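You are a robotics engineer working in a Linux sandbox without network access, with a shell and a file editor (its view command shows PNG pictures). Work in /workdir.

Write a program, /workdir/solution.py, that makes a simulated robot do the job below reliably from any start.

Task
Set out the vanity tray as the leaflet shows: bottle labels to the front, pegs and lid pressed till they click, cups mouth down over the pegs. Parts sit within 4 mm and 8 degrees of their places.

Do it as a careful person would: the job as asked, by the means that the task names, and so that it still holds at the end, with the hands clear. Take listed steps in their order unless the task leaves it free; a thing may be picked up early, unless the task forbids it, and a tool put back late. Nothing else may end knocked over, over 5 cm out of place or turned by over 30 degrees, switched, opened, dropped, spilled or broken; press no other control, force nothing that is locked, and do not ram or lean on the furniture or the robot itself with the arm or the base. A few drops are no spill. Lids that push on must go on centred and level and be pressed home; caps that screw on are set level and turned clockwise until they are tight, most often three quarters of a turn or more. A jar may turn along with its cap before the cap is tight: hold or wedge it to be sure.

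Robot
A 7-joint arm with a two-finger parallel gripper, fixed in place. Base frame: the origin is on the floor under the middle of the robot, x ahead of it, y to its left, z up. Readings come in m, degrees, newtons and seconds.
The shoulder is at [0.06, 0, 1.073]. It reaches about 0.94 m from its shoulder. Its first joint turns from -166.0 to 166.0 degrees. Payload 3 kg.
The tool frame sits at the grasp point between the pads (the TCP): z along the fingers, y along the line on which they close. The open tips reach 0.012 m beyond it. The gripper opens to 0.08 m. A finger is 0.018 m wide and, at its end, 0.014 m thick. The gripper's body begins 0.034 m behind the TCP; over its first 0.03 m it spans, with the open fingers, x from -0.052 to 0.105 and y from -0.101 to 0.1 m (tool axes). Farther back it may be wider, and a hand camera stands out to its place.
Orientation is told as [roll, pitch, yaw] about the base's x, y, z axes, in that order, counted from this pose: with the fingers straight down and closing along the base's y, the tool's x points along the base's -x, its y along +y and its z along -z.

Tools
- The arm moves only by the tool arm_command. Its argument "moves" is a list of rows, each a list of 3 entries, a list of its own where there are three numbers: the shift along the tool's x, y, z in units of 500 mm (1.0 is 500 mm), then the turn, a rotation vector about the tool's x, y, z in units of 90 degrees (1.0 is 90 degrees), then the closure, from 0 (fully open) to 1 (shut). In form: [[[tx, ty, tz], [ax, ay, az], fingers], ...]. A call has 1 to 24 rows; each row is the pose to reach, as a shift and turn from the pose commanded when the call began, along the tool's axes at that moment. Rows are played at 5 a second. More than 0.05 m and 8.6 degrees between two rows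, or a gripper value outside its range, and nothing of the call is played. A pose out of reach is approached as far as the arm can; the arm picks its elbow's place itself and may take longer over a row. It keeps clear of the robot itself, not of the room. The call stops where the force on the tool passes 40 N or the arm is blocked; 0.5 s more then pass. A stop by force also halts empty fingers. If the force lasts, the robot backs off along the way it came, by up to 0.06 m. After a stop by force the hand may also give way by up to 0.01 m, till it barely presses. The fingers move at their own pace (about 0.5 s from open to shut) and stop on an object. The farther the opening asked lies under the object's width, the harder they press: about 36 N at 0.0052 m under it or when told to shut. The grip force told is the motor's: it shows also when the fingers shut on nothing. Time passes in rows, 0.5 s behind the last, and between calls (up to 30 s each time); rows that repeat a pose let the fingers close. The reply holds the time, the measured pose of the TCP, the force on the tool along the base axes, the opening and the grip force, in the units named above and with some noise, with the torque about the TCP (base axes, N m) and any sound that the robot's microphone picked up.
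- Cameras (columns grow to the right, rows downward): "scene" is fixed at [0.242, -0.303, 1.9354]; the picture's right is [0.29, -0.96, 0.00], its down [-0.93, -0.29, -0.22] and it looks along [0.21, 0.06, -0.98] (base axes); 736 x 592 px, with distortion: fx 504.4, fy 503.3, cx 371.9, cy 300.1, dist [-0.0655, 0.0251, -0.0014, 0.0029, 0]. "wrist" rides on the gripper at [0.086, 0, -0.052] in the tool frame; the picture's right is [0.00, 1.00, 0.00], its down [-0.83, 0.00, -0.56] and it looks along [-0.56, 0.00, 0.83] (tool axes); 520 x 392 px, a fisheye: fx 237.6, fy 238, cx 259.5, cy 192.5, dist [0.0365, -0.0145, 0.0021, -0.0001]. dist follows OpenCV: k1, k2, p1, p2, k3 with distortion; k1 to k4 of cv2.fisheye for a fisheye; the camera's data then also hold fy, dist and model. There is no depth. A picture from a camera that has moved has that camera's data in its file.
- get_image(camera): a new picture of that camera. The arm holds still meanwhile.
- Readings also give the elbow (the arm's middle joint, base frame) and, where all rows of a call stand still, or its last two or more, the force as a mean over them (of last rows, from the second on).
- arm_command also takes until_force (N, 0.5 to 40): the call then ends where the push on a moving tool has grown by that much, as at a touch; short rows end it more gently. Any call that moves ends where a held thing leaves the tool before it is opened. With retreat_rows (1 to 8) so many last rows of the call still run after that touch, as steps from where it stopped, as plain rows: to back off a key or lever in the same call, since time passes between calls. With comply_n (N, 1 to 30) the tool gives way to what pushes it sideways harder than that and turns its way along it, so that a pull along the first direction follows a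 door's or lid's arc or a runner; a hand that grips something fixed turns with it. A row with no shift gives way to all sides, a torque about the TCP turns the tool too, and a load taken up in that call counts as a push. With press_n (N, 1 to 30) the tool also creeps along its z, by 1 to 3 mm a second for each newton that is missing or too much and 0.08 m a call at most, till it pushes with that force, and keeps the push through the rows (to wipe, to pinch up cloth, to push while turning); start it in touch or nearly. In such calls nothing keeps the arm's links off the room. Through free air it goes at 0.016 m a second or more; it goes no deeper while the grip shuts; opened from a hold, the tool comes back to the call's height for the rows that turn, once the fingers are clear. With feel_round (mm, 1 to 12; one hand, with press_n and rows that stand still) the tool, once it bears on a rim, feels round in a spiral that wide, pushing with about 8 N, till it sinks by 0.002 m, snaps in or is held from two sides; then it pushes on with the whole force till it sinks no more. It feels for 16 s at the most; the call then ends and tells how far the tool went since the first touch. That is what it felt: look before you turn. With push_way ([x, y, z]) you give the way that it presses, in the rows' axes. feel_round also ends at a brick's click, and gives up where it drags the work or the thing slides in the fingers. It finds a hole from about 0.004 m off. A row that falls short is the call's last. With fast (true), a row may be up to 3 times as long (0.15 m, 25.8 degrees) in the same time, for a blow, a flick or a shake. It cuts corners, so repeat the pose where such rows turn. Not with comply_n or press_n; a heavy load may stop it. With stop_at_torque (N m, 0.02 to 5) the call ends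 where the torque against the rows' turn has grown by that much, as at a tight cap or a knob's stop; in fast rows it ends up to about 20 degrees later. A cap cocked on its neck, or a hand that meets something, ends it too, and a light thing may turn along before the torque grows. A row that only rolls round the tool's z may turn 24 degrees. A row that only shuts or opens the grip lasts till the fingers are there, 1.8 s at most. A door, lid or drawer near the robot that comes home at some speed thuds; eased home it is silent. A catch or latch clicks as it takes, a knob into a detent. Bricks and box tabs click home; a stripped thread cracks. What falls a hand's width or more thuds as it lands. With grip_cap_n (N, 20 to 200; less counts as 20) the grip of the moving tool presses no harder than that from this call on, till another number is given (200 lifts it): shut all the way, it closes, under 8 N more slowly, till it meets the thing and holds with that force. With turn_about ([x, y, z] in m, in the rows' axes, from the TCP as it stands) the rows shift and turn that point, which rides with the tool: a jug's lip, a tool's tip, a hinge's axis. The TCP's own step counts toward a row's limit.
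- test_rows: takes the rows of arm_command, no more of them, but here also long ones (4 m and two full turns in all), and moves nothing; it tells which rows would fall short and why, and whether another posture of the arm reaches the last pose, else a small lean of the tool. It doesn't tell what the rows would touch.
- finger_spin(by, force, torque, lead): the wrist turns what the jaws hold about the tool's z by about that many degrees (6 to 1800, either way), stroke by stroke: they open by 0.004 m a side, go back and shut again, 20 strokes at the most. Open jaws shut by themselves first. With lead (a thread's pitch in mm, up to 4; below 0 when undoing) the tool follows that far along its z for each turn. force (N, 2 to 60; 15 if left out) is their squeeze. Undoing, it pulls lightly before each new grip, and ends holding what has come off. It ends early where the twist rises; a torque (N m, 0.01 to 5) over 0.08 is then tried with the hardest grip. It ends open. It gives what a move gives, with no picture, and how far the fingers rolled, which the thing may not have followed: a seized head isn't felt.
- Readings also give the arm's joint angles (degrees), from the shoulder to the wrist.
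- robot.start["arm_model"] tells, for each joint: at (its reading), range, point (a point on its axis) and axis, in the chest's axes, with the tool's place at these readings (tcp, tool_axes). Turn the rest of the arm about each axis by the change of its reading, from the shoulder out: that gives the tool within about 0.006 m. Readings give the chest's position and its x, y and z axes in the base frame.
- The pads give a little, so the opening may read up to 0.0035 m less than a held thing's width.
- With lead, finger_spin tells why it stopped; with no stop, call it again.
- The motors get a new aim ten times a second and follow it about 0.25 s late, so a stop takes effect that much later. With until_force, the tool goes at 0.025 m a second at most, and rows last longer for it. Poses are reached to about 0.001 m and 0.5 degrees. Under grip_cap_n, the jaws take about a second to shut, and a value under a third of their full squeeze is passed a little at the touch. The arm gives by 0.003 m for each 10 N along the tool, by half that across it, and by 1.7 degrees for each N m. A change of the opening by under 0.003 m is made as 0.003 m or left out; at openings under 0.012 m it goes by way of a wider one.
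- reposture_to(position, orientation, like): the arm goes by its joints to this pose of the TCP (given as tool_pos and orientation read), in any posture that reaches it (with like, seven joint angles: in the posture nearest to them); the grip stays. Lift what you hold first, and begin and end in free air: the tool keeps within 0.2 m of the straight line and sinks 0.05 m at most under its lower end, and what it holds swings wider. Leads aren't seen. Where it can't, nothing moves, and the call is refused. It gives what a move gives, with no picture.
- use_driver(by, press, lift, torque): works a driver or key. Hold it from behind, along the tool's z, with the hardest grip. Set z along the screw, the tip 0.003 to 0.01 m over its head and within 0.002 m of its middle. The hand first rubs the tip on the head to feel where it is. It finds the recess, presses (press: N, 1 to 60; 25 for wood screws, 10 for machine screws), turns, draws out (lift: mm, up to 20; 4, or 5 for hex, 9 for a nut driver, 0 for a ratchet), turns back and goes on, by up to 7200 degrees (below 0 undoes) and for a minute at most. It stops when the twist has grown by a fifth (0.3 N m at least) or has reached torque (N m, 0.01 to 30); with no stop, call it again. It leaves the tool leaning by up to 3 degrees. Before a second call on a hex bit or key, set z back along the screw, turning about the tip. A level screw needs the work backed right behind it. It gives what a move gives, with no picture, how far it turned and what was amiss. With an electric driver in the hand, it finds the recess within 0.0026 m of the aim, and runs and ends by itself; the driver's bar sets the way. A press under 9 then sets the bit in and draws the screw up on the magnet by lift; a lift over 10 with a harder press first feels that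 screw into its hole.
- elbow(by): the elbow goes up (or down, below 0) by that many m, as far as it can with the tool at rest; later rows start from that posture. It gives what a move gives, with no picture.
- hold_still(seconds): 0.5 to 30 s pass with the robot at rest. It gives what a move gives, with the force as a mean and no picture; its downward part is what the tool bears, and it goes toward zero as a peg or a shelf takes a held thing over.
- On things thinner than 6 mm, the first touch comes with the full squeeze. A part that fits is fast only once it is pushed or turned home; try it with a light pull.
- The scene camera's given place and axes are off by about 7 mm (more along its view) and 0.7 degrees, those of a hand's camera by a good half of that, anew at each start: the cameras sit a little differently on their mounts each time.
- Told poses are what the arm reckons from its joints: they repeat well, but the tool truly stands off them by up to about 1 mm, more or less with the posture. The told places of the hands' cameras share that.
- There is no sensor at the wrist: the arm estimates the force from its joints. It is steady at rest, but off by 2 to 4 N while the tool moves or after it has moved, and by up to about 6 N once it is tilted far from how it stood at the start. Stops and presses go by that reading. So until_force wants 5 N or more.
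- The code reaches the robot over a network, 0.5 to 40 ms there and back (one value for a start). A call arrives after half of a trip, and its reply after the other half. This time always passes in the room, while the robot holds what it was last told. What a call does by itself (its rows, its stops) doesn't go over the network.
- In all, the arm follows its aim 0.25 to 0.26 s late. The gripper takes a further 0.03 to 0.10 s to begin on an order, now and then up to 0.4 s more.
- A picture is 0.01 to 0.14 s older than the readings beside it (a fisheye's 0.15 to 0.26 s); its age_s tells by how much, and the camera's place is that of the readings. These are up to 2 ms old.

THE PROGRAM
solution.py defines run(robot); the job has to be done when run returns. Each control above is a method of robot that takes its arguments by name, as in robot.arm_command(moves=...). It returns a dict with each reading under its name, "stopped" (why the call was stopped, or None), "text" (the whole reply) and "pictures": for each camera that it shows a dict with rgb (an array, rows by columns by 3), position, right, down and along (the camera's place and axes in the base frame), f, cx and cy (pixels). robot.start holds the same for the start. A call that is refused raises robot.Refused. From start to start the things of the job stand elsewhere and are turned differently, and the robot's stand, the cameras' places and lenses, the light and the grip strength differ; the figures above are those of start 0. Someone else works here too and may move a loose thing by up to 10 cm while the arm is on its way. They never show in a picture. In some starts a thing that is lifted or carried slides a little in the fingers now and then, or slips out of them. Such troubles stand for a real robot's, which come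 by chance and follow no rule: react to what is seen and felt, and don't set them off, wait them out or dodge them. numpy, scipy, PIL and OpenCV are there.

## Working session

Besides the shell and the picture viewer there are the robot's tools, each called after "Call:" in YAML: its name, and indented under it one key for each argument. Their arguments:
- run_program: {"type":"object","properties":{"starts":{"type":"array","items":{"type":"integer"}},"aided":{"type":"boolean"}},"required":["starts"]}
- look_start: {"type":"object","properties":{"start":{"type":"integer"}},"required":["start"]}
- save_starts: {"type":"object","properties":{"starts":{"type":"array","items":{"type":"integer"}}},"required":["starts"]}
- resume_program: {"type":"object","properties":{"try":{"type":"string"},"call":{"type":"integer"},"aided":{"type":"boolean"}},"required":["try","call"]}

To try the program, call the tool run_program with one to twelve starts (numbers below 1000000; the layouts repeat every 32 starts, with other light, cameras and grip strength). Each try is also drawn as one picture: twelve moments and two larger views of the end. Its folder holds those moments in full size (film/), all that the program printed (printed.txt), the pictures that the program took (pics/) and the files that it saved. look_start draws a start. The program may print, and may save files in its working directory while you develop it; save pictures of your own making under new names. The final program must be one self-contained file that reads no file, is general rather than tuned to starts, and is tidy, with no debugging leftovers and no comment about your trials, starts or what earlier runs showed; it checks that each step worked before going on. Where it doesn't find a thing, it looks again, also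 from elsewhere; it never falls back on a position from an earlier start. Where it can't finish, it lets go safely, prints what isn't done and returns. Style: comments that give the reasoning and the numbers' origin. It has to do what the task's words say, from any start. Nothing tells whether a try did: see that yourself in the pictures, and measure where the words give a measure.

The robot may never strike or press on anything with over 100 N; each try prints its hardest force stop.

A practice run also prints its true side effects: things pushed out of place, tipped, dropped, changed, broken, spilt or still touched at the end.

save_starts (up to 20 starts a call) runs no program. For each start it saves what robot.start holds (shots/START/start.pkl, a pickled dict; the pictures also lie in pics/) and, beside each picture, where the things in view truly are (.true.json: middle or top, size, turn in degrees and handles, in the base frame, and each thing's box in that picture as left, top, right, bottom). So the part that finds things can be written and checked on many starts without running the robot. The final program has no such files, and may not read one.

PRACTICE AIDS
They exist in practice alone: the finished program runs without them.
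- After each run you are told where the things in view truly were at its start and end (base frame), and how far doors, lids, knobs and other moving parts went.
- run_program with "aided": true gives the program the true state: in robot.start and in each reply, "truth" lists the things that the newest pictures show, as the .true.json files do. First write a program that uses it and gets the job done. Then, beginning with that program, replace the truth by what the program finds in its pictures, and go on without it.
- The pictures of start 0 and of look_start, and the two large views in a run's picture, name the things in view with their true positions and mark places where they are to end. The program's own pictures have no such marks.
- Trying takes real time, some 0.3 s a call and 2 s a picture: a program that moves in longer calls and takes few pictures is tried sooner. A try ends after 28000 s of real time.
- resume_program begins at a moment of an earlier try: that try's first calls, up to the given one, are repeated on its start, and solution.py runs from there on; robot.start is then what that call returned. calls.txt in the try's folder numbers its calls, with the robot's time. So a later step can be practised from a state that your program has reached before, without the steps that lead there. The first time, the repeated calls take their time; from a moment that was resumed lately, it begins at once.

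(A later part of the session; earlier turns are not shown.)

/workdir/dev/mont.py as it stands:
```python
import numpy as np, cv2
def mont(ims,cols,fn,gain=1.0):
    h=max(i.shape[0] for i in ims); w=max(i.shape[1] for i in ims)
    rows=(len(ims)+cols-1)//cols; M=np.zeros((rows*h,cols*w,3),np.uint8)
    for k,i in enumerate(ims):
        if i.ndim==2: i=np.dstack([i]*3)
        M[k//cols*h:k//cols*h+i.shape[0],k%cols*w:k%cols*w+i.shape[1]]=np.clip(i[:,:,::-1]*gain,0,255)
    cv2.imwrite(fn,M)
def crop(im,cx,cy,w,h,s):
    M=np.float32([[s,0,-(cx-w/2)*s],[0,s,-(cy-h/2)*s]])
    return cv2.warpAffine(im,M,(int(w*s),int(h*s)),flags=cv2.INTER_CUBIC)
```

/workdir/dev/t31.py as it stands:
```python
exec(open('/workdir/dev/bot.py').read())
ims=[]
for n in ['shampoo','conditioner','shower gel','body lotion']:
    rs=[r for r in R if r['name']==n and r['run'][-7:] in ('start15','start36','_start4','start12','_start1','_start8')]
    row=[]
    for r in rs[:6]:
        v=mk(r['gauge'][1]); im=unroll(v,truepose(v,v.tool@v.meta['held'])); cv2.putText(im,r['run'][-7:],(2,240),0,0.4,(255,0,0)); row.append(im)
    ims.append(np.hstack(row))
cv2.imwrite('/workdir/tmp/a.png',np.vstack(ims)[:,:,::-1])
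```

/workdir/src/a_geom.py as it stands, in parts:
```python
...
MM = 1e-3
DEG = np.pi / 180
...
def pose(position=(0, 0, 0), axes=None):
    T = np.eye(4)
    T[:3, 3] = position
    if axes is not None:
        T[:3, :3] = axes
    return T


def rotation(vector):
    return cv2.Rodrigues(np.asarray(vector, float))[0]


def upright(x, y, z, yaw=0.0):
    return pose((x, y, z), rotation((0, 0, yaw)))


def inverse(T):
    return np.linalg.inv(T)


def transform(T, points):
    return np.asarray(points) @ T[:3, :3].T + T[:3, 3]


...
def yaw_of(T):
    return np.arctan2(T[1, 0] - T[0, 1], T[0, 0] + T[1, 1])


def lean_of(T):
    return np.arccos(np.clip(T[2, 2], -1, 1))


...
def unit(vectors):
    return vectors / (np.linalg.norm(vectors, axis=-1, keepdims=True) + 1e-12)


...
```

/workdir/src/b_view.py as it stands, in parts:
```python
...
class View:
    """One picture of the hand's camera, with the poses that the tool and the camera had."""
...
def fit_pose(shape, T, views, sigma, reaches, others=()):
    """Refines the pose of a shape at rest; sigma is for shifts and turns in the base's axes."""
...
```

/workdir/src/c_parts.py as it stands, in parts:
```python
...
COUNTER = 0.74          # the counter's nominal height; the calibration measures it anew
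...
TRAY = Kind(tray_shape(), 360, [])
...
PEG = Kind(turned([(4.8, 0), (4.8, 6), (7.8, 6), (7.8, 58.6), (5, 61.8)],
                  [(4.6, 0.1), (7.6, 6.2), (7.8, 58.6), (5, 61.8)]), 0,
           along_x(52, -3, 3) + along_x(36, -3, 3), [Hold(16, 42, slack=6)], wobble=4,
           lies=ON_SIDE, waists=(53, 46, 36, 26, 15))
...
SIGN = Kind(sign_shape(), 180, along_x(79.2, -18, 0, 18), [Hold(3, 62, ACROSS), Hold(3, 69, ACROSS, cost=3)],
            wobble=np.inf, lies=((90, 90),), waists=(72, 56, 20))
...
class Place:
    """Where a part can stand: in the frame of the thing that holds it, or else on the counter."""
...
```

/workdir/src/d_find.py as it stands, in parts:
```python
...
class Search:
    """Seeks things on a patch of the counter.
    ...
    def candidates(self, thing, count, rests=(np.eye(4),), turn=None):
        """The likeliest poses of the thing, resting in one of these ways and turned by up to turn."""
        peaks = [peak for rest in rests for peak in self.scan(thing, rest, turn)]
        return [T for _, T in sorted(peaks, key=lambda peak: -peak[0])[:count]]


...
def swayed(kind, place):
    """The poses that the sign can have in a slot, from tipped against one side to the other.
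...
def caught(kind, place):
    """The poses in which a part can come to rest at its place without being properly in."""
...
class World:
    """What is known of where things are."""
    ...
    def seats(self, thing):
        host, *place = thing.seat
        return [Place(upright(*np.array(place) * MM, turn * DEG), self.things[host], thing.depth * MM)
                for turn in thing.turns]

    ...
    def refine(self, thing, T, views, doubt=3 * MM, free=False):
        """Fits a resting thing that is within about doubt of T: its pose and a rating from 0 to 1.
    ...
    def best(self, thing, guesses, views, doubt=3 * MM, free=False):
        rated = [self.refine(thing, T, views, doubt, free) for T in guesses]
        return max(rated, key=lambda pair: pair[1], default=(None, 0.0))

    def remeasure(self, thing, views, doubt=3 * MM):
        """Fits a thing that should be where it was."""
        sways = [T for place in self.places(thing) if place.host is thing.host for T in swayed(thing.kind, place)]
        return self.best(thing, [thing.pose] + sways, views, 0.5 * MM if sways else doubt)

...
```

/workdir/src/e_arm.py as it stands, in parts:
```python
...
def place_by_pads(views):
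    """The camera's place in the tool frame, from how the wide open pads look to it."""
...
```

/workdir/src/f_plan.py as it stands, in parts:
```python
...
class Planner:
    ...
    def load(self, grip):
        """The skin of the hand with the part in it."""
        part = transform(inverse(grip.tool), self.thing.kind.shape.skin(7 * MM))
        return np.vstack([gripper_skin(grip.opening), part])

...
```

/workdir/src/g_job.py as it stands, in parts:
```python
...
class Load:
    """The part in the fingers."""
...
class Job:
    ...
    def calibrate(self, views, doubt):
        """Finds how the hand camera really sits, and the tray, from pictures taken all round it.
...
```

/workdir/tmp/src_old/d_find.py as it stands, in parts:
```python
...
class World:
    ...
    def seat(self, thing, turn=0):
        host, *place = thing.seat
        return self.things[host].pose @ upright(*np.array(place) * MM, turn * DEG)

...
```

```bash
cd /workdir && cat > /tmp/s3.py <<'EOF'
import cv2,numpy as np,glob,os,json
def pics(d):
    calls=[int(l.split()[0]) for l in open(d+'/calls.txt') if 'get_image' in l]
    fs=sorted(glob.glob(d+'/pics/*_wrist.png'),key=lambda f:int(os.path.basename(f).split('_')[0]))
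    return dict(zip(calls,fs[len(fs)-len(calls):]))
ims=[]
def add(f,t):
    im=cv2.imread(f)[115:355,240:286]; im=cv2.resize(np.clip(im*1.35,0,255).astype(np.uint8),None,fx=3.2,fy=4,interpolation=cv2.INTER_CUBIC); cv2.putText(im,t,(2,20),0,0.6,(0,0,255),2); ims.append(im)
b=pics('runs/044_start27')
for c in (461,473,493,517,585): add(b[c],'27/%d'%c)
for s in (22,23,26,28,31):
    b=pics('runs/044_start%d'%s); ks=sorted(b)
    zs=[json.load(open(b[k].replace('.png','.json')))['position'][2] for k in ks]
    print(s,[(k,z) for k,z in zip(ks,zs)][-9:])
    k=[k for k,z in zip(ks,zs) if 0.9<z<0.9105][-1]; k=[k for k in ks if k-2 in b and abs(zs[ks.index(k)]-0.906)<0.004][-1]; add(b[k],'%d/%d'%(s,k))
cv2.imwrite('/tmp/b.png',np.hstack(ims))
EOF
python3 /tmp/s3.py; cat > /tmp/s4.py <<'EOF'
exec(open('/workdir/dev/common.py').read())
np.set_printoptions(precision=2,suppress=True,linewidth=200)
TN={'caddy':'amenity caddy','dispenser':'hand wash dispenser','shampoo':'shampoo miniature','shower gel':'shower gel miniature','body lotion':'body lotion miniature','dish':'china soap dish','conditioner':'conditioner miniature'}
W=World(); rows=[]
for d in sorted(glob.glob('runs/039_*')+glob.glob('runs/04[01]_*')):
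    L=pickle.load(open(d+'/log.pkl','rb')); P=[p for p in L['pics'] if p['holding']=='sign']
    if len(P)<3: continue
    tr={}
    for p in L['pics'][-3:]:
        for t in p['truth'] or []:
            if 'centre' in t: tr[t['name']]=t
    T=L['tray']; e=[]
    for k,n in TN.items():
        if n in tr and k not in('dispenser',):
            q=transform(inverse(T),np.array(tr[n]['centre']))[:2]*1000-np.array(W.things[k].seat[1:3])
            if np.abs(q).max()<4: e.append(q)
    e=np.mean(e,0)
    p=P[2]; t=[t for t in p['truth'] if t['name']=='welcome sign'][0]
    Tp=p['poses']['tray']
    B=p['tool']@p['held']; c=B[:3,3]+0.04*B[:3,2]
    err=T[:3,:3].T@(np.array(t['centre'])-c)*1000
    s=np.sign(T[:3,0]@p['tool'][:3,0])
    notes=open(d+'/notes.txt').read().split('sign seat',1)[1]
    corr=float(re.search(r'closed.*\[(.*)\]',notes).group(1).split()[0]) if 're' in dir() else float(notes.split('closed')[1].split('[')[1].split()[0])
    tries=notes.split('after')[0].count('lowered')
    rows.append((s*e[0],s*err[0],s*(err[0]-e[0]),corr,tries,s))
    print(d[5:],np.array(rows[-1]))
r=np.array(rows); print(r.mean(0),r.std(0)); print('without corr',(r[:,2]+r[:,3]).mean(),(r[:,2]+r[:,3]).std())
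EOF
python3 /tmp/s4.py
```

```text
22 [(539, 0.9153), (542, 1.0678), (544, 0.9474), (548, 0.912), (554, 0.9662), (556, 0.9464), (569, 0.9531), (571, 1.0686), (573, 1.0693)]
23 [(491, 0.9055), (495, 0.8701), (501, 0.9254), (503, 0.9057), (513, 0.9258), (515, 0.9059), (530, 0.91), (532, 1.0688), (534, 1.0697)]
26 [(477, 0.9282), (481, 1.0062), (483, 0.8822), (487, 0.8481), (493, 0.9028), (495, 0.8828), (509, 0.8893), (511, 1.0706), (513, 1.0687)]
28 [(498, 0.9401), (502, 1.0696), (504, 0.9472), (508, 0.9111), (514, 0.9677), (516, 0.9477), (530, 0.9524), (532, 1.0688), (534, 1.0707)]
31 [(461, 0.9157), (463, 1.031), (465, 0.908), (469, 0.8711), (475, 0.9267), (477, 0.9068), (491, 0.9126), (493, 1.0694), (495, 1.069)]
039_start132 [ 0.95  0.71 -0.24 -0.5   1.   -1.  ]
039_start133 [ 0.74  1.59  0.85 -0.3   1.   -1.  ]
039_start134 [ 1.36  1.04 -0.32 -0.1   1.   -1.  ]
039_start135 [ 1.01  0.71 -0.3   0.2   1.   -1.  ]
039_start136 [-0.32  0.72  1.03 -0.5   1.    1.  ]
039_start137 [ 0.58  1.61  1.03 -0.7   4.   -1.  ]
039_start140 [ 0.74  0.57 -0.17  0.    1.   -1.  ]
039_start141 [ 1.25  1.6   0.35 -0.8   1.   -1.  ]
039_start145 [-0.9  -0.41  0.49  0.    1.    1.  ]
039_start146 [ 0.24  0.46  0.22 -0.6   1.   -1.  ]
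039_start148 [ 0.44  1.11  0.67  0.    1.   -1.  ]
039_start149 [ 1.49  1.45 -0.04 -0.7   1.   -1.  ]
040_start160 [-1.09 -0.97  0.12  0.1   1.    1.  ]
040_start161 [ 0.91  1.13  0.22 -0.7   4.   -1.  ]
040_start162 [ 1.88  0.32 -1.55 -0.    1.   -1.  ]
040_start163 [-0.05  1.29  1.34 -0.    1.    1.  ]
040_start166 [-0.32  0.89  1.21  0.    1.    1.  ]
040_start168 [-1.04 -0.16  0.89  0.    1.    1.  ]
040_start169 [ 0.42  1.94  1.52 -0.5   4.   -1.  ]
040_start170 [ 0.28  1.18  0.89  0.    1.   -1.  ]
040_start171 [ 0.37  0.75  0.39 -0.    1.    1.  ]
040_start172 [ 0.57  0.99  0.42 -0.6   2.   -1.  ]
040_start174 [-0.3   0.66  0.96 -0.2   1.    1.  ]
040_start175 [ 1.2   2.18  0.98 -0.8   1.   -1.  ]
041_start192 [ 0.81  0.13 -0.68 -0.    1.    1.  ]
041_start193 [ 1.07  1.07 -0.   -0.4   1.   -1.  ]
041_start194 [-0.57  0.87  1.44  0.    1.    1.  ]
041_start195 [ 0.83  1.86  1.03 -0.    1.    1.  ]
041_start196 [ 0.52  1.2   0.68  0.1   1.   -1.  ]
041_start197 [ 1.45  1.68  0.23 -0.7   1.   -1.  ]
041_start199 [ 2.47  2.28 -0.19 -0.2   1.   -1.  ]
041_start200 [-2.12  0.34  2.46  0.    1.    1.  ]
041_start203 [ 0.27  1.3   1.03 -0.9   1.    1.  ]
041_start204 [ 0.55  1.33  0.79 -0.3   2.   -1.  ]
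041_start205 [ 0.48  0.96  0.48 -0.1   1.   -1.  ]
041_start209 [ 0.64  0.63 -0.01 -0.4   1.   -1.  ]
[ 0.47  0.97  0.51 -0.27  1.31 -0.28] [0.88 0.68 0.72 0.32 0.84 0.96]
without corr 0.23973103579143965 0.7765769425359401
```

View /tmp/b.png

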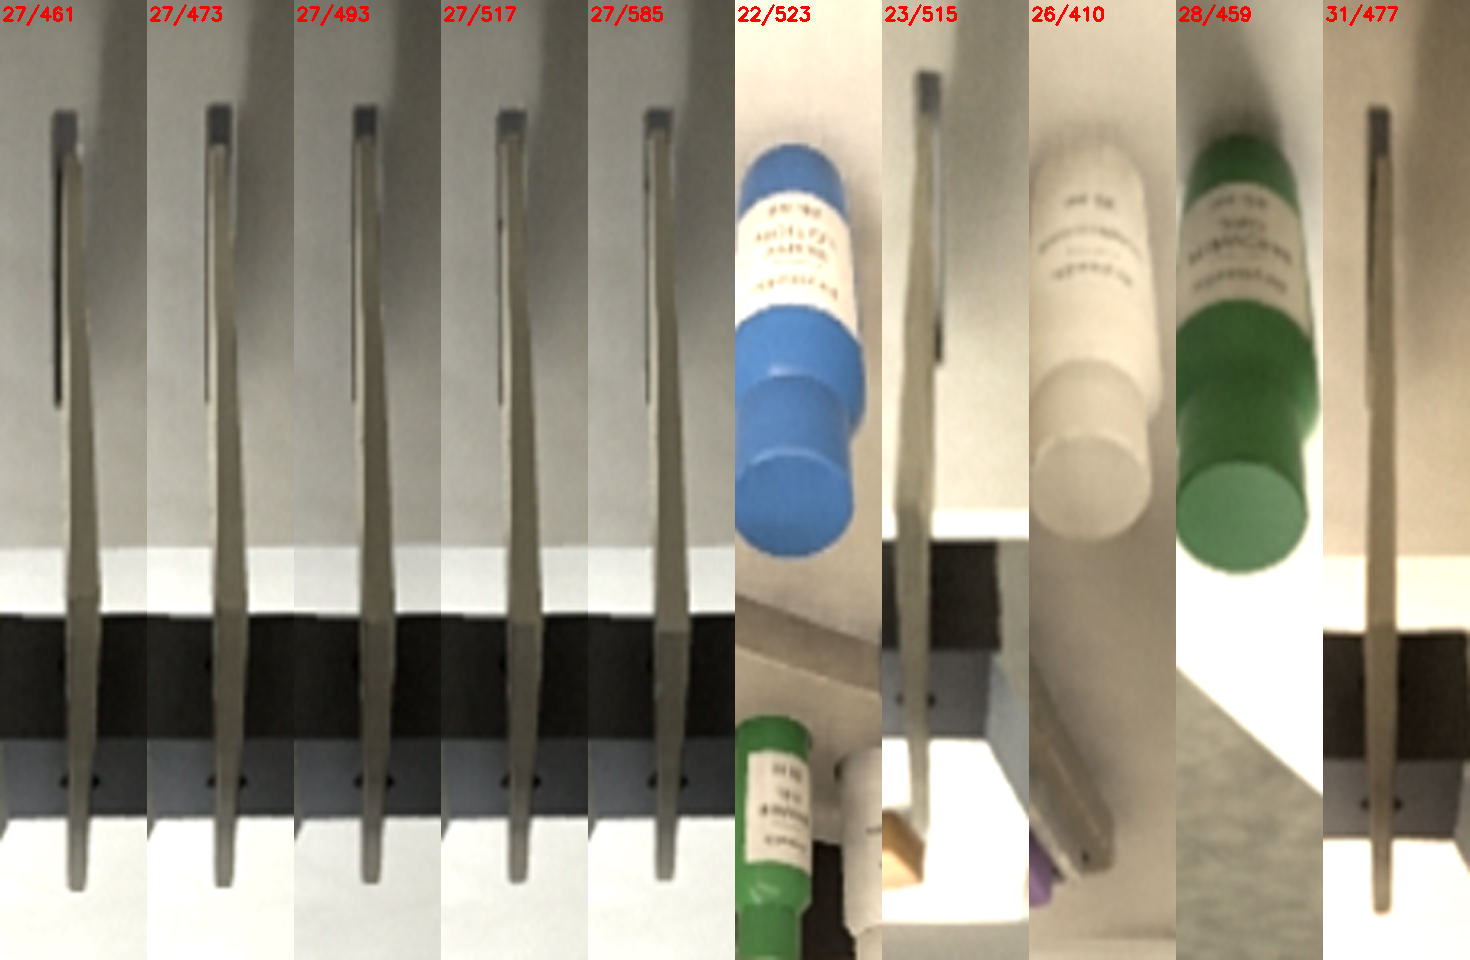

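```bash
cd /workdir && cat > /tmp/s5.py <<'EOF'
exec(open('/workdir/dev/common.py').read())
np.set_printoptions(precision=2,suppress=True,linewidth=200)
for d in ['runs/039_start137','runs/040_start161','runs/040_start169','runs/040_start172','runs/041_start204']:
    L=pickle.load(open(d+'/log.pkl','rb')); P=[p for p in L['pics'] if p['holding']=='sign']
    R=P[2]['tool'][:3,:3]; a=P[2]['call']; print(d)
    for n in range(a,min(a+26,len(L['calls']))):
        name,kw,out=L['calls'][n]
        if name!='arm_command': continue
        if kw.get('until_force') or 1: print('  ',n+1,'U' if kw.get('until_force') else ' ','S' if out['stopped'] else ' ','z %.1f'%(1000*out['tool_pos'][2]),'F',R.T@out['ft_force'],'M',R.T@out['moment'])
        if out['width']>0.01: break
EOF
python3 /tmp/s5.py; sed -n 1,245p src/e_arm.py | grep -n "def " 
```

```text
runs/039_start137
   727     z 852.0 F [ 1.13 -0.57  0.6 ] M [-0.01 -0.18 -0.03]
   728 U S z 842.1 F [ 0.57 -0.28 -1.9 ] M [ 0.13 -0.01 -0.22]
   729 U S z 842.1 F [ 0.64  0.07 -1.3 ] M [ 0.2  -0.03 -0.19]
   730     z 849.8 F [ 0.49 -0.49  1.9 ] M [ 0.05 -0.08 -0.09]
   731     z 849.9 F [1.27 1.27 0.9 ] M [ 0.3  -0.03  0.02]
   732 U S z 841.6 F [ 0.07 -0.49 -0.9 ] M [ 0.14 -0.06  0.02]
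   733 U S z 841.2 F [-0.49 -0.64 -1.4 ] M [-0.02 -0.19 -0.11]
   734     z 848.1 F [0.42 0.28 2.6 ] M [ 0.16 -0.06  0.07]
   735     z 882.0 F [ 0.42  0.57 -0.1 ] M [ 0.14 -0.04  0.01]
   737     z 862.3 F [ 0.28 -0.85  0.4 ] M [ 0.04  0.03 -0.17]
   739     z 862.2 F [ 0.78 -1.91  0.2 ] M [ 0.06 -0.05 -0.03]
   740 U S z 842.1 F [ 0.36 -1.63 -2.  ] M [-0.05  0.04 -0.3 ]
   741 U S z 842.0 F [ 0.78 -0.92 -1.9 ] M [ 0.05  0.05 -0.2 ]
   742     z 849.7 F [ 0.14 -0.85  1.4 ] M [ 0.02  0.02 -0.15]
   743     z 849.9 F [1.06 0.78 0.3 ] M [ 0.17  0.16 -0.25]
   744 U S z 841.1 F [ 0.42  0.28 -0.2 ] M [ 0.23  0.08 -0.07]
   745 U S z 841.7 F [-1.2  -0.78 -0.9 ] M [ 0.02  0.11 -0.01]
   746     z 847.9 F [ 0.63 -0.21  1.7 ] M [-0.01  0.08 -0.03]
   747     z 847.9 F [-0.21 -0.64  0.2 ] M [-0.04  0.14  0.03]
   748 U S z 842.2 F [ 0.79 -0.21 -2.2 ] M [ 0.21  0.   -0.1 ]
   749 U S z 842.1 F [ 0.85 -0.71 -0.9 ] M [ 0.13 -0.01 -0.12]
   750     z 847.9 F [-0.22 -0.35  2.1 ] M [0.18 0.12 0.1 ]
   751     z 847.7 F [1.48 0.49 1.61] M [ 0.23 -0.11  0.02]
   752 U S z 832.3 F [-0.07  0.07 -1.3 ] M [ 0.06  0.01 -0.19]
runs/040_start161
   493     z 854.8 F [ 0.14 -0.71  0.8 ] M [-0.22 -0.19 -0.01]
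   494 U S z 833.8 F [ 0.21 -0.49 -0.2 ] M [-0.08 -0.03 -0.04]
   495 U S z 833.7 F [ 0.07 -0.92 -0.7 ] M [-0.3  -0.07 -0.09]
   496     z 841.5 F [ 0.49 -0.78  1.5 ] M [-0.2  -0.13 -0.02]
   497     z 841.7 F [-0.29 -0.01  1.4 ] M [-0.08 -0.31 -0.03]
   498 U S z 832.3 F [-0.92 -1.91  0.29] M [-0.21 -0.14 -0.05]
   499 U S z 832.4 F [-1.41 -0.99  0.09] M [-0.01 -0.13  0.09]
   500     z 840.6 F [ 0.06 -0.08  1.7 ] M [ 0.01 -0.11 -0.13]
   501     z 874.8 F [ 0.84 -0.    1.1 ] M [-0.06 -0.25 -0.  ]
   503     z 854.4 F [ 0.21 -0.07 -0.2 ] M [-0.08 -0.06 -0.09]
   505     z 854.6 F [ 0.92 -0.36  1.1 ] M [-0.07 -0.28  0.11]
   506 U S z 833.7 F [-0.    0.28  0.1 ] M [-0.15 -0.19  0.1 ]
   507 U S z 833.6 F [ 0.21  0.5  -0.2 ] M [-0.05 -0.01 -0.06]
   508     z 841.5 F [0.63 0.49 1.3 ] M [-0.19 -0.13 -0.1 ]
   509     z 841.3 F [0.07 0.21 0.6 ] M [-0.24 -0.17  0.06]
   510 U S z 832.7 F [-0.14  0.   -1.2 ] M [-0.21 -0.11 -0.13]
   511 U S z 832.8 F [-1.69 -0.42 -1.01] M [-0.17 -0.17 -0.12]
   512     z 840.3 F [0.56 0.42 1.  ] M [-0.01  0.06  0.09]
   513     z 840.2 F [0.14 0.14 1.  ] M [-0.23 -0.13 -0.  ]
   514 U S z 833.9 F [0.49 0.21 0.  ] M [-0.03  0.04 -0.05]
   515 U S z 833.8 F [ 0.    0.57 -0.3 ] M [ 0.15 -0.03 -0.18]
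   516     z 840.1 F [ 0.42 -0.14  0.5 ] M [-0.08 -0.07 -0.06]
   517     z 840.0 F [ 0.7  -0.85  1.2 ] M [-0.11 -0.03 -0.05]
   518 U S z 833.5 F [ 0.71 -0.28 -1.  ] M [-0.29 -0.19 -0.02]
runs/040_start169
   642     z 853.5 F [ 0.43 -2.54 -0.1 ] M [-0.27  0.13 -0.  ]
   643 U S z 832.4 F [-0.34 -1.2  -1.5 ] M [-0.1   0.21 -0.01]
   644 U S z 832.5 F [-0.2 -1.2 -1.6] M [-0.17  0.23  0.01]
   645     z 840.3 F [-0.29 -1.28  1.  ] M [-0.21  0.31  0.18]
   646     z 840.1 F [ 0.21  0.35 -0.4 ] M [-0.04  0.16  0.12]
   647 U S z 832.6 F [-0.69 -1.13 -2.01] M [-0.18  0.15  0.02]
   648 U S z 832.4 F [-0.41 -1.41 -2.11] M [-0.17  0.14  0.01]
   649     z 839.3 F [-0.28 -1.42  0.4 ] M [-0.21  0.15  0.1 ]
   650     z 872.6 F [-0.57 -1.28  1.29] M [-0.22  0.15 -0.07]
   652     z 853.4 F [ 1.06 -0.49  0.71] M [-0.16  0.01 -0.11]
   654     z 852.9 F [ 0.92 -2.33  0.4 ] M [-0.35  0.1   0.07]
   655 U S z 832.5 F [ 0.23 -1.9  -2.4 ] M [-0.28  0.16  0.03]
   656 U S z 832.5 F [ 0.09 -1.91 -2.3 ] M [-0.28  0.09  0.07]
   657     z 840.3 F [-0.22 -0.64  1.1 ] M [-0.16  0.21  0.12]
   658     z 840.0 F [-1.07  0.35  0.59] M [-0.05  0.29  0.12]
   659 U S z 832.4 F [-0.7  -0.71 -0.21] M [-0.12  0.35  0.06]
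   660 U S z 832.3 F [-0.85 -0.85  0.39] M [-0.12  0.39 -0.03]
   661     z 838.9 F [-1.72 -0.57  3.09] M [-0.12  0.3  -0.  ]
   662     z 838.7 F [-1.64 -0.64  2.29] M [-0.14  0.32  0.02]
   663 U S z 832.3 F [-1.13 -0.29  0.19] M [-0.17  0.3  -0.  ]
   664 U S z 832.2 F [-0.92 -0.21  0.39] M [-0.13  0.3   0.04]
   665     z 839.2 F [-0.94  0.77  2.29] M [0.02 0.22 0.09]
   666     z 839.1 F [-0.78  0.49  0.8 ] M [0.02 0.19 0.05]
   667 U S z 822.5 F [-1.26 -0.28 -1.81] M [-0.06  0.28 -0.05]
runs/040_start172
   499     z 854.4 F [-1.55  0.15 -0.61] M [-0.08  0.08 -0.1 ]
   500 U S z 834.8 F [ 0.03  1.85 -2.49] M [ 0.07  0.   -0.07]
   501 U S z 834.8 F [ 0.31  1.42 -2.69] M [ 0.06 -0.    0.03]
   502     z 842.6 F [-0.28  1.27 -0.1 ] M [-0.06  0.11  0.16]
   503     z 842.1 F [-0.63  1.49 -0.3 ] M [0.31 0.14 0.21]
   504 U S z 833.4 F [-1.25  2.13 -1.9 ] M [ 0.03  0.11 -0.04]
   505 U S z 833.5 F [-1.6   1.92 -2.11] M [0.06 0.13 0.05]
   506     z 840.1 F [-1.42  1.27  1.09] M [0.06 0.09 0.15]
   507     z 873.5 F [-0.36  1.06  0.4 ] M [0.02 0.13 0.03]
   509     z 854.0 F [-1.91  0.5  -0.31] M [-0.08  0.22 -0.03]
   511     z 854.1 F [-0.71  0.    0.09] M [-0.06  0.01  0.06]
   512 U S z 834.8 F [ 0.38  2.48 -2.49] M [ 0.16  0.08 -0.05]
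   513 U S z 834.8 F [ 0.38  2.34 -2.69] M [ 0.26  0.08 -0.04]
   514     z 842.3 F [-0.7   1.84 -0.3 ] M [0.17 0.14 0.03]
   515     z 842.0 F [-1.13  0.57 -0.21] M [-0.03  0.4   0.1 ]
   516 U S z 824.7 F [-1.68  0.72 -2.31] M [ 0.03  0.1  -0.21]
   517 U S z 824.7 F [-1.18  0.65 -2.31] M [ 0.03  0.   -0.17]
   518     z 826.6 F [ 0.14 -1.98 -0.31] M [0.16 0.01 0.03]
   519 U   z 824.8 F [ 0.04 -1.96 -4.91] M [ 0.35  0.13 -0.02]
   520     z 824.8 F [-0.98  0.57 -0.51] M [-0.01  0.11  0.11]
runs/041_start204
   493     z 854.9 F [ 0.16 -1.83 -3.41] M [-0.23 -0.21 -0.  ]
   494 U S z 835.0 F [ 1.92 -1.76 -2.  ] M [-0.2  -0.18 -0.04]
   495 U S z 835.0 F [ 2.91 -2.05 -1.89] M [-0.11 -0.24 -0.03]
   496     z 842.4 F [ 1.27 -2.69 -1.1 ] M [-0.23 -0.09 -0.01]
   497     z 842.3 F [ 1.  -0.7 -2.3] M [-0.06 -0.1   0.07]
   498 U S z 833.4 F [ 1.56 -2.82 -2.4 ] M [-0.22 -0.33  0.04]
   499 U S z 833.5 F [-0.63 -3.17 -3.21] M [-0.36 -0.2   0.04]
   500     z 841.0 F [ 0.92 -1.62 -1.3 ] M [-0.3  -0.09  0.02]
   501     z 875.4 F [ 0.5  -2.47 -2.41] M [-0.47  0.06 -0.04]
   503     z 855.2 F [ 0.99 -1.56 -0.6 ] M [-0.24 -0.27 -0.06]
   505     z 855.2 F [ 0.56 -0.71  0.2 ] M [-0.09 -0.19 -0.07]
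   506 U S z 834.9 F [ 1.15 -0.98 -4.2 ] M [-0.08 -0.18 -0.2 ]
   507 U S z 834.9 F [ 0.87 -1.12 -5.  ] M [-0.02 -0.09 -0.19]
   508     z 842.6 F [ 1.62 -1.91 -0.2 ] M [-0.27 -0.31 -0.16]
   509     z 842.3 F [ 1.98 -2.83 -1.2 ] M [-0.31 -0.17 -0.09]
   510 U S z 833.9 F [ 1.94 -2.03 -5.7 ] M [-0.16 -0.37 -0.14]
   511 U S z 825.1 F [-0.98 -1.55 -1.81] M [-0.21 -0.14 -0.04]
   512 U   z 824.9 F [-0.83 -1.12 -3.71] M [-0.1 -0.4 -0. ]
   513     z 825.4 F [-0.99 -1.83 -1.41] M [-0.23 -0.47  0.04]
   514     z 828.6 F [-0.42 -3.11 -1.01] M [-0.2  -0.37  0.03]
   515 U   z 824.8 F [-0.19 -3.16 -4.91] M [-0.02 -0.42 -0.02]
   516     z 824.9 F [-0.07 -2.05 -1.41] M [-0.12 -0.42 -0.01]
   517     z 824.9 F [ 0.93 -1.2  -2.2 ] M [-0.14 -0.11  0.17]
19:def tool_axes(yaw, tilt=0.0, roll=0.0):
24:def tool_angles(T):
29:def finger_shape(opening):
33:        def section(inner, outer, z, width=18.0):
41:def hand_shape(spare=0.0):
43:    def section(x0, x1, width, z):
58:def place_by_pads(views):
60:    def end_of_black(start, way):
74:    def __init__(self, start):
83:    def forward(self, joints):
94:    def polar(self, positions):
98:    def solve(self, tools, spare=True):
125:    def wrist_points(self, joints):
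140:    def __init__(self, robot):
152:    def tool(self):
157:    def joints(self):
161:    def width(self):
165:    def alarmed(self):
169:    def look(self):
175:    def raised(self, height):
178:    def command(self, poses, **options):
203:    def follow(self, poses, stride=0.045, **options):
213:    def set_opening(self, opening, **options):
217:    def feel_round(self, force, spiral):
221:    def rest(self, seconds):
224:    def reposture(self, T, joints):
235:    def tidy_posture(self):
```

```bash
cd /workdir && sed -n 1,60p src/b_view.py; sed -n 136,177p src/e_arm.py; sed -n 55,72p src/e_arm.py; cat /tmp/t31.py; sed -n 40,80p dev/common.py
```

```text
# ----------------------------------------------------------------------------------------------
# Pictures, and fitting shapes to their edges
# ----------------------------------------------------------------------------------------------

class View:
    """One picture of the hand's camera, with the poses that the tool and the camera had."""

    def __init__(self, picture, tool, mount, opening):
        self.rgb = picture["rgb"].astype(np.float32)
        self.smooth = cv2.GaussianBlur(self.rgb, (0, 0), 0.6)
        self.tool, self.camera = tool, tool @ mount
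        self.own = [(PALM, tool), (finger_shape(opening), tool)]    # what of the hand is in the way
        self.focal = np.array([picture["f"], picture.get("fy", picture["f"])])
        self.centre = np.array([picture["cx"], picture["cy"]])
        self.lens = picture["dist"]
        # The brightest fifth of any picture of the work is the white counter.
        some = self.smooth[::4, ::4].reshape(-1, 3)
        self.white = np.median(some[some.sum(1) >= np.percentile(some.sum(1), 80)], 0)

    @property
    def eye(self):
        return self.camera[:3, 3]

    @cached_property
    def yellowness(self):
        """The same view, showing only how yellow things are. Polished brass has a highlight that is
        sharper than its outline, but is at least 0.4 yellow all over."""
        view, tints = copy(self), self.tint(self.smooth)
        view.smooth = np.repeat(150 * np.minimum(tints[..., :1] - tints[..., 1:2], 0.55), 3, 2)
        return view

    def pixels(self, local):
        """Pixels of points given in the camera's frame, and whether they are in the picture."""
        x, y, z = local[..., 0], local[..., 1], local[..., 2]
        off_axis = np.sqrt(x * x + y * y) + 1e-9
        angle = np.arctan2(off_axis, z)
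        k, a2 = self.lens, angle * angle
        scale = angle * (1 + a2 * (k[0] + a2 * (k[1] + a2 * (k[2] + a2 * k[3])))) / off_axis
        u, v = x * scale * self.focal[0] + self.centre[0], y * scale * self.focal[1] + self.centre[1]
        rows, columns = self.rgb.shape[:2]
        # The fisheye's picture is a disc that goes black a little beyond 59 degrees.
        inside = (u > 3) & (v > 3) & (u < columns - 4) & (v < rows - 4) & (angle < 59 * DEG)
        return np.stack([u, v], -1), inside

    def project(self, points):
        return self.pixels(transform(inverse(self.camera), points))

    def sample(self, pixels, image=None, method=cv2.INTER_LINEAR):
        image = self.smooth if image is None else image
        if pixels.size == 0:
            return np.zeros(pixels.shape[:-1] + image.shape[2:], np.float32)
        grid = pixels.reshape(len(pixels), -1, 2).astype(np.float32)
        values = cv2.remap(image, grid, None, method, borderMode=cv2.BORDER_REPLICATE)
        return values.reshape(pixels.shape[:-1] + image.shape[2:])

    def tint(self, rgb):
        """Redness, blueness and log(brightness), all against the counter: free of cast and light."""
        level = (np.maximum(rgb, 0) + 6) / (self.white + 6)     # 6 damps the grain in the dark

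class Arm:
    """Moves the tool through poses given in the base frame, and takes the hand's pictures."""

    def __init__(self, robot):
        self.robot = robot
        self.chain = Chain(robot.start)
        self.state = robot.start
        self.opening = self.width       # what the fingers are asked for with the next rows
        self.aimed = self.tool          # the commanded pose, from which the next rows count
        self.clicked = False
        told = robot.start["pictures"]["wrist"]
        axes = Rotation.from_matrix(np.transpose([told["right"], told["down"], told["along"]]))
        self.mount = inverse(self.tool) @ pose(told["position"], axes.as_matrix())

    @property
    def tool(self):
        roll, pitch, yaw = np.radians(self.state["orientation"])
        return pose(self.state["tool_pos"], tool_axes(yaw, -pitch, roll))

    @property
    def joints(self):
        return np.radians(self.state["joint angles"])

    @property
    def width(self):
        return self.state["width"]

    @property
    def alarmed(self):
        """Whether the last call ended because the fingers felt nothing between them any more."""
        return "left the tool" in (self.state["stopped"] or "")

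    def look(self):
        # The camera's told pose and the tool's disagree by a millimetre or two. It is the tool
        # that has to get somewhere, so the camera's pose is reckoned from the tool's.
        picture = self.robot.get_image(camera="wrist")["pictures"]["wrist"]
        return View(picture, self.tool, self.mount, self.width)

    def raised(self, height):
        return shifted(self.aimed, height * UP)

PALM = Shape().solid(rectangle(46, 204, -34), rectangle(50, 204, -60))


def place_by_pads(views):
    """The camera's place in the tool frame, from how the wide open pads look to it."""
    def end_of_black(start, way):
        line = (start + np.outer(np.arange(0, 12, 0.05), way)) * MM
        grey = np.median([view.sample(view.project(transform(view.tool, line))[0]).mean(1) for view in views], 0)
        return line[gaussian_filter1d(grey, 8, order=1).argmax()]

    left, right = (end_of_black((9, 43 * side, 0), (0, side, 0))[1] for side in (-1, 1))
    tip = np.mean([end_of_black((9, 45 * side, 3), (0, 0, 1))[2] for side in (-1, 1)])
    eye = transform(inverse(views[0].tool), views[0].eye)
    return PAD_TIPS + (eye - (PAD_TIPS[0], (left + right) / 2, tip)) * PAD_SPAN / (right - left)


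class Chain:
    """The arm's kinematics, for many poses at once, with the elbow up (joint 3 near zero)."""
exec(open('/workdir/dev/common.py').read())
np.set_printoptions(precision=1,suppress=True)
d=sys.argv[1]; n=sys.argv[2]; groups=[list(map(int,g.split(','))) for g in sys.argv[3:]]
L,V=load_run(d,calls=sum(groups,[])); W=World(); W.counter=L['counter']; th=W.things[n]; kind=th.kind; ims=[]
for g in groups:
    vs=[min(V,key=lambda v:abs(v.meta['call']-c)) for c in g]; m=vs[0].meta
    for k,t in W.things.items(): t.pose=m['poses'][k]
    t0=time.time(); s=W.search_round(th,th.pose,vs)
    tr=[(t['centre'],t['tilt']) for v in vs for t in v.meta['truth'] or [] if t['name']==TN[n] and 'centre' in t][:1]
    print([v.meta['call'] for v in vs],'%.2f'%s.rating,kind.middle(s.pose)*1000,'lean %.0f'%(lean_of(s.pose)/DEG),s.host and s.host.name,tr,'%.0fs'%(time.time()-t0))
    ims.append(np.hstack([cv2.resize(overlay(v,[(kind.shape,s.pose)],size=300,gain=1.2),(300,300)) for v in (vs*4)[:4]]))
cv2.imwrite('/tmp/a.png',np.vstack(ims)[:,:,::-1])
            try: J.append((res(2e-3*e)-r)/2e-3)
            except Exception: J.append((res(-2e-3*e)-r)/-2e-3)
        J=np.stack(J,1); w0=np.concatenate([m[5] for m in M])
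        for k in np.geomspace(reach*.6,0.5,6):
            w=w0/(1+((r+J@z)/k)**2)**2; H=J.T@(J*w[:,None])+np.eye(len(z)); z=-np.linalg.solve(H,J.T@(w*r))
        d=z*sig; T=nudged(T,d[:6],pose(T[:3,3]))
        for i,k in enumerate(keys): par[k]+=d[6+i]
    sd=np.sqrt(np.diag(np.linalg.inv(H)))*sig
    print('  pos',T[:3,3],round(yaw_of(T)/DEG,1),' '.join(f'{k}={par[k]:.1f}({sd[6+i]:.1f})' for i,k in enumerate(keys)),'support %.2f'%((w0*(abs(r+J@z)<.8)).mean()))
    return par,T
def load_run(d,first=0,last=None,calls=None):
    L=pickle.load(open(d+'/log.pkl','rb')); views=[]
    fs=sorted(glob.glob(d+'/pics/*_wrist.png'),key=lambda f:int(os.path.basename(f).split('_')[0]))
    metas=[m for m in L['pics'] if m['camera']=='wrist']; fs=fs[len(fs)-len(metas):]
    for f,m in list(zip(fs,metas))[first:last]:
        if calls is not None and m['call'] not in calls: continue
        p=json.load(open(f[:-4]+'.json')); p['rgb']=cv2.imread(f)[:,:,::-1].copy()
        if 'tool' in m: v=View(p,m['tool'],L['mount'],m['width'])
        else:
            told=pose(p['position'],Rotation.from_matrix(np.transpose([p['right'],p['down'],p['along']])).as_matrix())
            v=View(p,told@inverse(L['mount']),L['mount']@L['mount_error'],m['width'])
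        v.meta=m; v.file=f; views.append(v)
    return L,views
def truth_of(L):
    out=[]
    for tr in [L['start'].get('truth')]+[m['truth'] for m in L['pics']]:
        if not tr: continue
        if isinstance(tr,dict):
            lists=[tr['things']] if 'things' in tr else [x['things'] if isinstance(x,dict) else x for x in tr.values()]
        else: lists=[tr]
        for l in lists:
            for t in l:
                if 'centre' in t and not any(o['name']==t['name'] and np.linalg.norm(np.subtract(o['centre'],t['centre']))<0.005 for o in out): out.append(t)
    return out
SURVEYS={int(d.split('start')[1]):d for d in sorted(glob.glob('/workdir/runs/00[78]_start*'))}
TN={'caddy':'amenity caddy','dispenser':'hand wash dispenser','yellow carton':'shower cap carton','pink carton':'cotton bud carton','teal kit':'teal dental kit','orange kit':'orange dental kit','soap':'lavender soap','shampoo':'shampoo miniature','shower gel':'shower gel miniature','body lotion':'body lotion miniature','left cup':'rinse cup','right cup':'rinse cup','dish':'china soap dish','conditioner':'conditioner miniature','jar':'cotton pad jar','comb':'comb carton','sign':'welcome sign','left peg':'cup peg','right peg':'cup peg','lid':'wooden jar lid'}
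def truth_err(th,tr):
    c=transform(th.pose,(th.kind.shape.corners().min(0)+th.kind.shape.corners().max(0))/2)
    ts=[t for t in tr if t['name']==TN.get(th.name)]
    if not ts: return None
    t=min(ts,key=lambda t:np.linalg.norm(c-t['centre']))
```

```bash
cd /workdir && cat > dev/replay.py <<'EOF'
exec(open('/workdir/dev/common.py').read())
def note(*a): pass
NOM=pose([0.086,0,-0.052],Rotation.from_matrix(np.transpose([[0,1,0],[-0.829,0,-0.559],[-0.559,0,0.829]])).as_matrix())
def load_final(d):
    calls=[int(l.split()[0]) for l in open(d+'/calls.txt') if 'get_image' in l]
    fs=sorted(glob.glob(d+'/pics/*_wrist.png'),key=lambda f:int(os.path.basename(f).split('_')[0]))
    by=dict(zip(calls,fs[len(fs)-len(calls):]))
    class A: mount=NOM.copy()
    def view(c,width=0.08):
        f=by[c]; p=json.load(open(f[:-4]+'.json')); p['rgb']=cv2.imread(f)[:,:,::-1].copy()
        told=pose(p['position'],Rotation.from_matrix(np.transpose([p['right'],p['down'],p['along']])).as_matrix())
        return View(p,told@inverse(NOM),A.mount,width)
    job=Job.__new__(Job); job.arm=A; job.world=World()
    views=[view(c) for c in calls[:6]]
    out=unit(views[0].eye*[1,1,0])[:2]; bearing=np.arctan2(out[1],out[0])
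    search=Search(views[:1],upright(*0.5*out,COUNTER,bearing),(1.0,1.2),5*MM)
    for T in search.candidates(job.world.tray,3):
        T,fit=fit_pose(TRAY.shape,T,views[:1],[0.01,0.01,0.01,0.01,0.01,0.05],(5,3,2))
        if fit.support>0.6: break
    job.world.tray.pose=upright(*T[:2,3],COUNTER,yaw_of(T))
    job.calibrate(views,5*MM); A.mount[:3,3]=place_by_pads(views); job.calibrate(views,0)
    return job.world,view,calls
EOF
cat > /tmp/s6.py <<'EOF'
exec(open('/workdir/dev/replay.py').read())
np.set_printoptions(precision=1,suppress=True,linewidth=200)
W,view,calls=load_final('runs/044_start27')
print(W.tray.pose[:3,3]*1000,yaw_of(W.tray.pose)/DEG)
th=W.things['sign']; seat=W.seats(th)[0]
v=view(461,0.0024); held=inverse(v.tool)@seat.pose; held[:3,3]=[0,0,0.062]; R=np.round(held[:3,:3]); held[:3,:3]=R; print(held)
from types import SimpleNamespace as NS
load=Load(th,NS(hold=SIGN.holds[0]),held,0.0024,Place(seat.pose),None)
for g in [(453,),(459,461),(471,473),(491,493),(515,517),(527,529),(563,565),(583,585),(597,599),(697,699)]:
    vs=[view(c,0.0024) for c in g]; out=[]
    for turn in (0,-2,2,-4,4,-6,6):
        s,T=load.fit(vs,[],(3,2,2),(0,0,turn),2)
        out.append('%.2f[%.1f %.1f %.1f]'%(s,T[0,3]*1000,T[2,3]*1000,np.degrees(np.arcsin(T[0,2]))))
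    print(g,*out)
EOF
time python3 /tmp/s6.py
```

```text
[569.  286.5 739.6] -45.04344406917589
[[-1.  -0.   0.   0. ]
 [-0.   1.  -0.   0. ]
 [-0.  -0.  -1.   0.1]
 [ 0.   0.   0.   1. ]]
(453,) 0.58[0.3 62.2 -0.1] 0.61[-1.9 62.1 1.9] 0.59[3.9 62.2 -2.9] 0.65[-4.0 62.1 4.1] 0.60[3.9 62.5 -3.3] 0.67[-6.2 61.5 5.6] 0.59[7.1 61.9 -6.3]
(459, 461) 0.57[0.3 61.6 -0.5] 0.56[-1.6 62.0 1.6] 0.58[1.6 62.1 -1.6] 0.57[-3.8 61.8 3.5] 0.57[4.3 61.9 -3.9] 0.55[-5.9 61.6 5.4] 0.59[6.8 61.7 -6.0]
(471, 473) 0.56[-0.4 62.1 0.4] 0.59[-2.5 62.1 2.3] 0.55[1.9 62.2 -1.7] 0.66[-4.7 61.9 4.3] 0.55[4.0 62.1 -3.6] 0.69[-6.7 61.7 6.1] 0.63[6.5 61.8 -6.0]
(491, 493) 0.62[-0.4 62.2 0.4] 0.64[-2.5 62.1 2.3] 0.62[1.8 62.2 -1.7] 0.68[-4.6 62.2 4.6] 0.55[3.8 62.5 -3.1] 0.69[-6.6 61.6 6.0] 0.62[6.3 61.8 -5.8]
(515, 517) 0.57[-0.3 62.2 0.4] 0.60[-2.4 62.1 2.3] 0.60[1.9 62.3 -1.6] 0.65[-4.4 62.2 4.4] 0.61[4.1 62.1 -3.7] 0.68[-6.5 61.7 6.0] 0.65[6.9 61.8 -6.1]
(527, 529) 0.57[-0.5 62.2 0.4] 0.63[-2.4 62.1 2.3] 0.56[1.9 62.2 -1.6] 0.66[-4.5 62.2 4.4] 0.55[4.0 62.1 -3.6] 0.68[-6.6 61.7 6.1] 0.55[6.1 61.8 -5.7]
(563, 565) 0.60[-0.3 62.2 0.4] 0.59[-2.6 62.2 2.5] 0.58[1.8 62.3 -1.6] 0.65[-4.6 61.9 4.2] 0.55[4.1 62.2 -3.6] 0.67[-6.5 61.7 6.0] 0.58[6.2 61.8 -5.8]
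(583, 585) 0.54[-0.2 62.2 0.3] 0.58[-2.4 62.2 2.4] 0.55[1.9 62.2 -1.6] 0.65[-4.5 61.9 4.2] 0.53[3.9 62.2 -3.6] 0.67[-6.6 61.6 6.0] 0.52[6.1 61.8 -5.7]
(597, 599) 0.67[-0.2 62.2 0.2] 0.69[-2.2 62.0 1.9] 0.71[2.0 61.6 -2.4] 0.67[-4.1 61.9 3.7] 0.69[3.8 62.1 -3.6] 0.67[-6.1 61.6 5.4] 0.63[5.9 61.8 -5.7]
(697, 699) 0.68[0.2 62.3 0.0] 0.67[-1.7 62.0 1.6] 0.67[2.2 62.0 -2.1] 0.67[-3.8 62.0 3.8] 0.68[4.4 61.5 -4.5] 0.67[-5.8 61.7 5.5] 0.67[6.2 61.9 -5.7]
real	0m1.893s
user	0m2.036s
sys	0m0.040s
```

```bash
cd /workdir && cat > /tmp/s7.py <<'EOF'
exec(open('/workdir/dev/replay.py').read())
np.set_printoptions(precision=1,suppress=True,linewidth=200)
def seat_all(W,names=None):
    for t in W.things.values():
        if t.seat and (names is None or t.name in names):
            t.pose=W.seats(t)[0].pose; t.host=W.things[t.seat[0]]; t.seated=True; t.clicked=True
W,view,calls=load_final('runs/044_start25')
seat_all(W,['right peg','right cup','jar','lid','caddy','yellow carton','pink carton','orange kit','comb','teal kit'])
th=W.things['teal kit']
vs=[view(c,0.04) for c in (655,659,663)]
for v in vs:
    T,r=W.refine(W.tray,W.tray.pose,[v],1.5*MM); v.camera=W.tray.pose@inverse(T)@v.camera
for k in (1,2,3):
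    T,r=W.remeasure(th,vs[:k],1.5*MM); print(k,round(r,2),(T[:3,3]-th.pose[:3,3])*1000,lean_of(T)/DEG)
print([t.name for t in W.things.values()])
for s in range(22,32):
    W,view,calls=load_final('runs/044_start%d'%s); seat_all(W)
    vs=[view(c,0.03) for c in calls[-2:]]
    for v in vs:
        T,r=W.refine(W.tray,W.tray.pose,[v],1.5*MM); v.camera=W.tray.pose@inverse(T)@v.camera
    out=[]
    for t in W.things.values():
        if t.seat and t.kind is not PEG: out.append('%s %.2f'%(t.name[:8],W.remeasure(t,vs,1.5*MM)[1]))
    th=W.things['sign']; place=W.seats(th)[0]
    print(s,*out)
    sl=9.6*DEG; ck=[pose((side*31*MM,0,place.depth),rotation((0,-side*sl,0)))@pose((side*(30-58)*MM,0,0)) for side in(-1,1)]
    f,*_,b=swayed(SIGN,place)
    print('    sign',W.remeasure(th,vs[1:],1.5*MM)[1].round(2),'caught',W.best(th,caught(SIGN,place),vs[1:],1.5*MM)[1].round(2),'new',W.best(th,[T@c for T in (f,b) for c in ck],vs[1:],1.5*MM)[1].round(2),place.depth)
EOF
time python3 /tmp/s7.py
```

```text
1 0.13 [0.3 0.4 0. ] 0.15361300976644357
2 0.09 [-0.3  0.   0. ] 0.5782248096986112
3 0.16 [0.9 0.7 0. ] 0.3855582783369164
['tray', 'leaflet', 'rack', 'peg block', 'left peg', 'right peg', 'left cup', 'right cup', 'jar', 'lid', 'caddy', 'yellow carton', 'pink carton', 'orange kit', 'comb', 'teal kit', 'dispenser', 'dish', 'soap', 'shampoo', 'conditioner', 'shower gel', 'body lotion', 'sign']
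22 left cup 0.70 right cu 0.82 jar 0.00 lid 0.55 caddy 0.11 yellow c 0.80 pink car 0.84 orange k 0.89 comb 0.65 teal kit 0.63 dispense 0.65 dish 0.63 soap 0.70 shampoo 0.78 conditio 0.87 shower g 0.80 body lot 0.91 sign 0.47
    sign 0.58 caught 0.39 new 0.42 0.01
23 left cup 0.42 right cu 0.48 jar 0.00 lid 0.52 caddy 0.05 yellow c 0.79 pink car 0.75 orange k 0.83 comb 0.51 teal kit 0.36 dispense 0.62 dish 0.62 soap 0.50 shampoo 0.82 conditio 0.71 shower g 0.70 body lot 0.72 sign 0.42
    sign 0.55 caught 0.29 new 0.32 0.01
24 left cup 0.63 right cu 0.67 jar 0.00 lid 0.58 caddy 0.00 yellow c 0.84 pink car 0.75 orange k 0.80 comb 0.60 teal kit 0.94 dispense 0.41 dish 0.69 soap 0.54 shampoo 0.76 conditio 0.84 shower g 0.66 body lot 0.83 sign 0.62
    sign 0.77 caught 0.28 new 0.33 0.01
25 left cup 0.10 right cu 0.70 jar 0.00 lid 0.56 caddy 0.07 yellow c 0.88 pink car 0.81 orange k 0.78 comb 0.46 teal kit 0.00 dispense 0.22 dish 0.41 soap 0.54 shampoo 0.81 conditio 0.83 shower g 0.63 body lot 0.82 sign 0.55
    sign 0.68 caught 0.34 new 0.35 0.01
26 left cup 0.65 right cu 0.71 jar 0.00 lid 0.44 caddy 0.02 yellow c 0.72 pink car 0.76 orange k 0.77 comb 0.52 teal kit 0.73 dispense 0.51 dish 0.67 soap 0.60 shampoo 0.77 conditio 0.85 shower g 0.70 body lot 0.86 sign 0.51
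    sign 0.57 caught 0.36 new 0.34 0.01
27 left cup 0.69 right cu 0.81 jar 0.00 lid 0.54 caddy 0.15 yellow c 0.82 pink car 0.77 orange k 0.38 comb 0.56 teal kit 0.69 dispense 0.67 dish 0.62 soap 0.54 shampoo 0.83 conditio 0.92 shower g 0.67 body lot 0.84 sign 0.43
    sign 0.46 caught 0.29 new 0.42 0.01
28 left cup 0.63 right cu 0.66 jar 0.00 lid 0.52 caddy 0.08 yellow c 0.78 pink car 0.81 orange k 0.76 comb 0.57 teal kit 0.80 dispense 0.58 dish 0.64 soap 0.65 shampoo 0.77 conditio 0.86 shower g 0.76 body lot 0.86 sign 0.46
    sign 0.6 caught 0.25 new 0.28 0.01
29 left cup 0.69 right cu 0.74 jar 0.00 lid 0.53 caddy 0.04 yellow c 0.92 pink car 0.80 orange k 0.76 comb 0.61 teal kit 0.95 dispense 0.39 dish 0.65 soap 0.60 shampoo 0.82 conditio 0.90 shower g 0.68 body lot 0.84 sign 0.58
    sign 0.71 caught 0.35 new 0.4 0.01
30 left cup 0.62 right cu 0.65 jar 0.00 lid 0.40 caddy 0.13 yellow c 0.63 pink car 0.57 orange k 0.71 comb 0.57 teal kit 0.00 dispense 0.45 dish 0.49 soap 0.35 shampoo 0.68 conditio 0.76 shower g 0.53 body lot 0.77 sign 0.52
    sign 0.68 caught 0.4 new 0.44 0.01
31 left cup 0.62 right cu 0.59 jar 0.00 lid 0.43 caddy 0.10 yellow c 0.87 pink car 0.81 orange k 0.80 comb 0.51 teal kit 0.00 dispense 0.55 dish 0.63 soap 0.56 shampoo 0.79 conditio 0.91 shower g 0.63 body lot 0.86 sign 0.46
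    sign 0.65 caught 0.35 new 0.4 0.01
real	0m24.946s
user	0m24.996s
sys	0m0.120s
```

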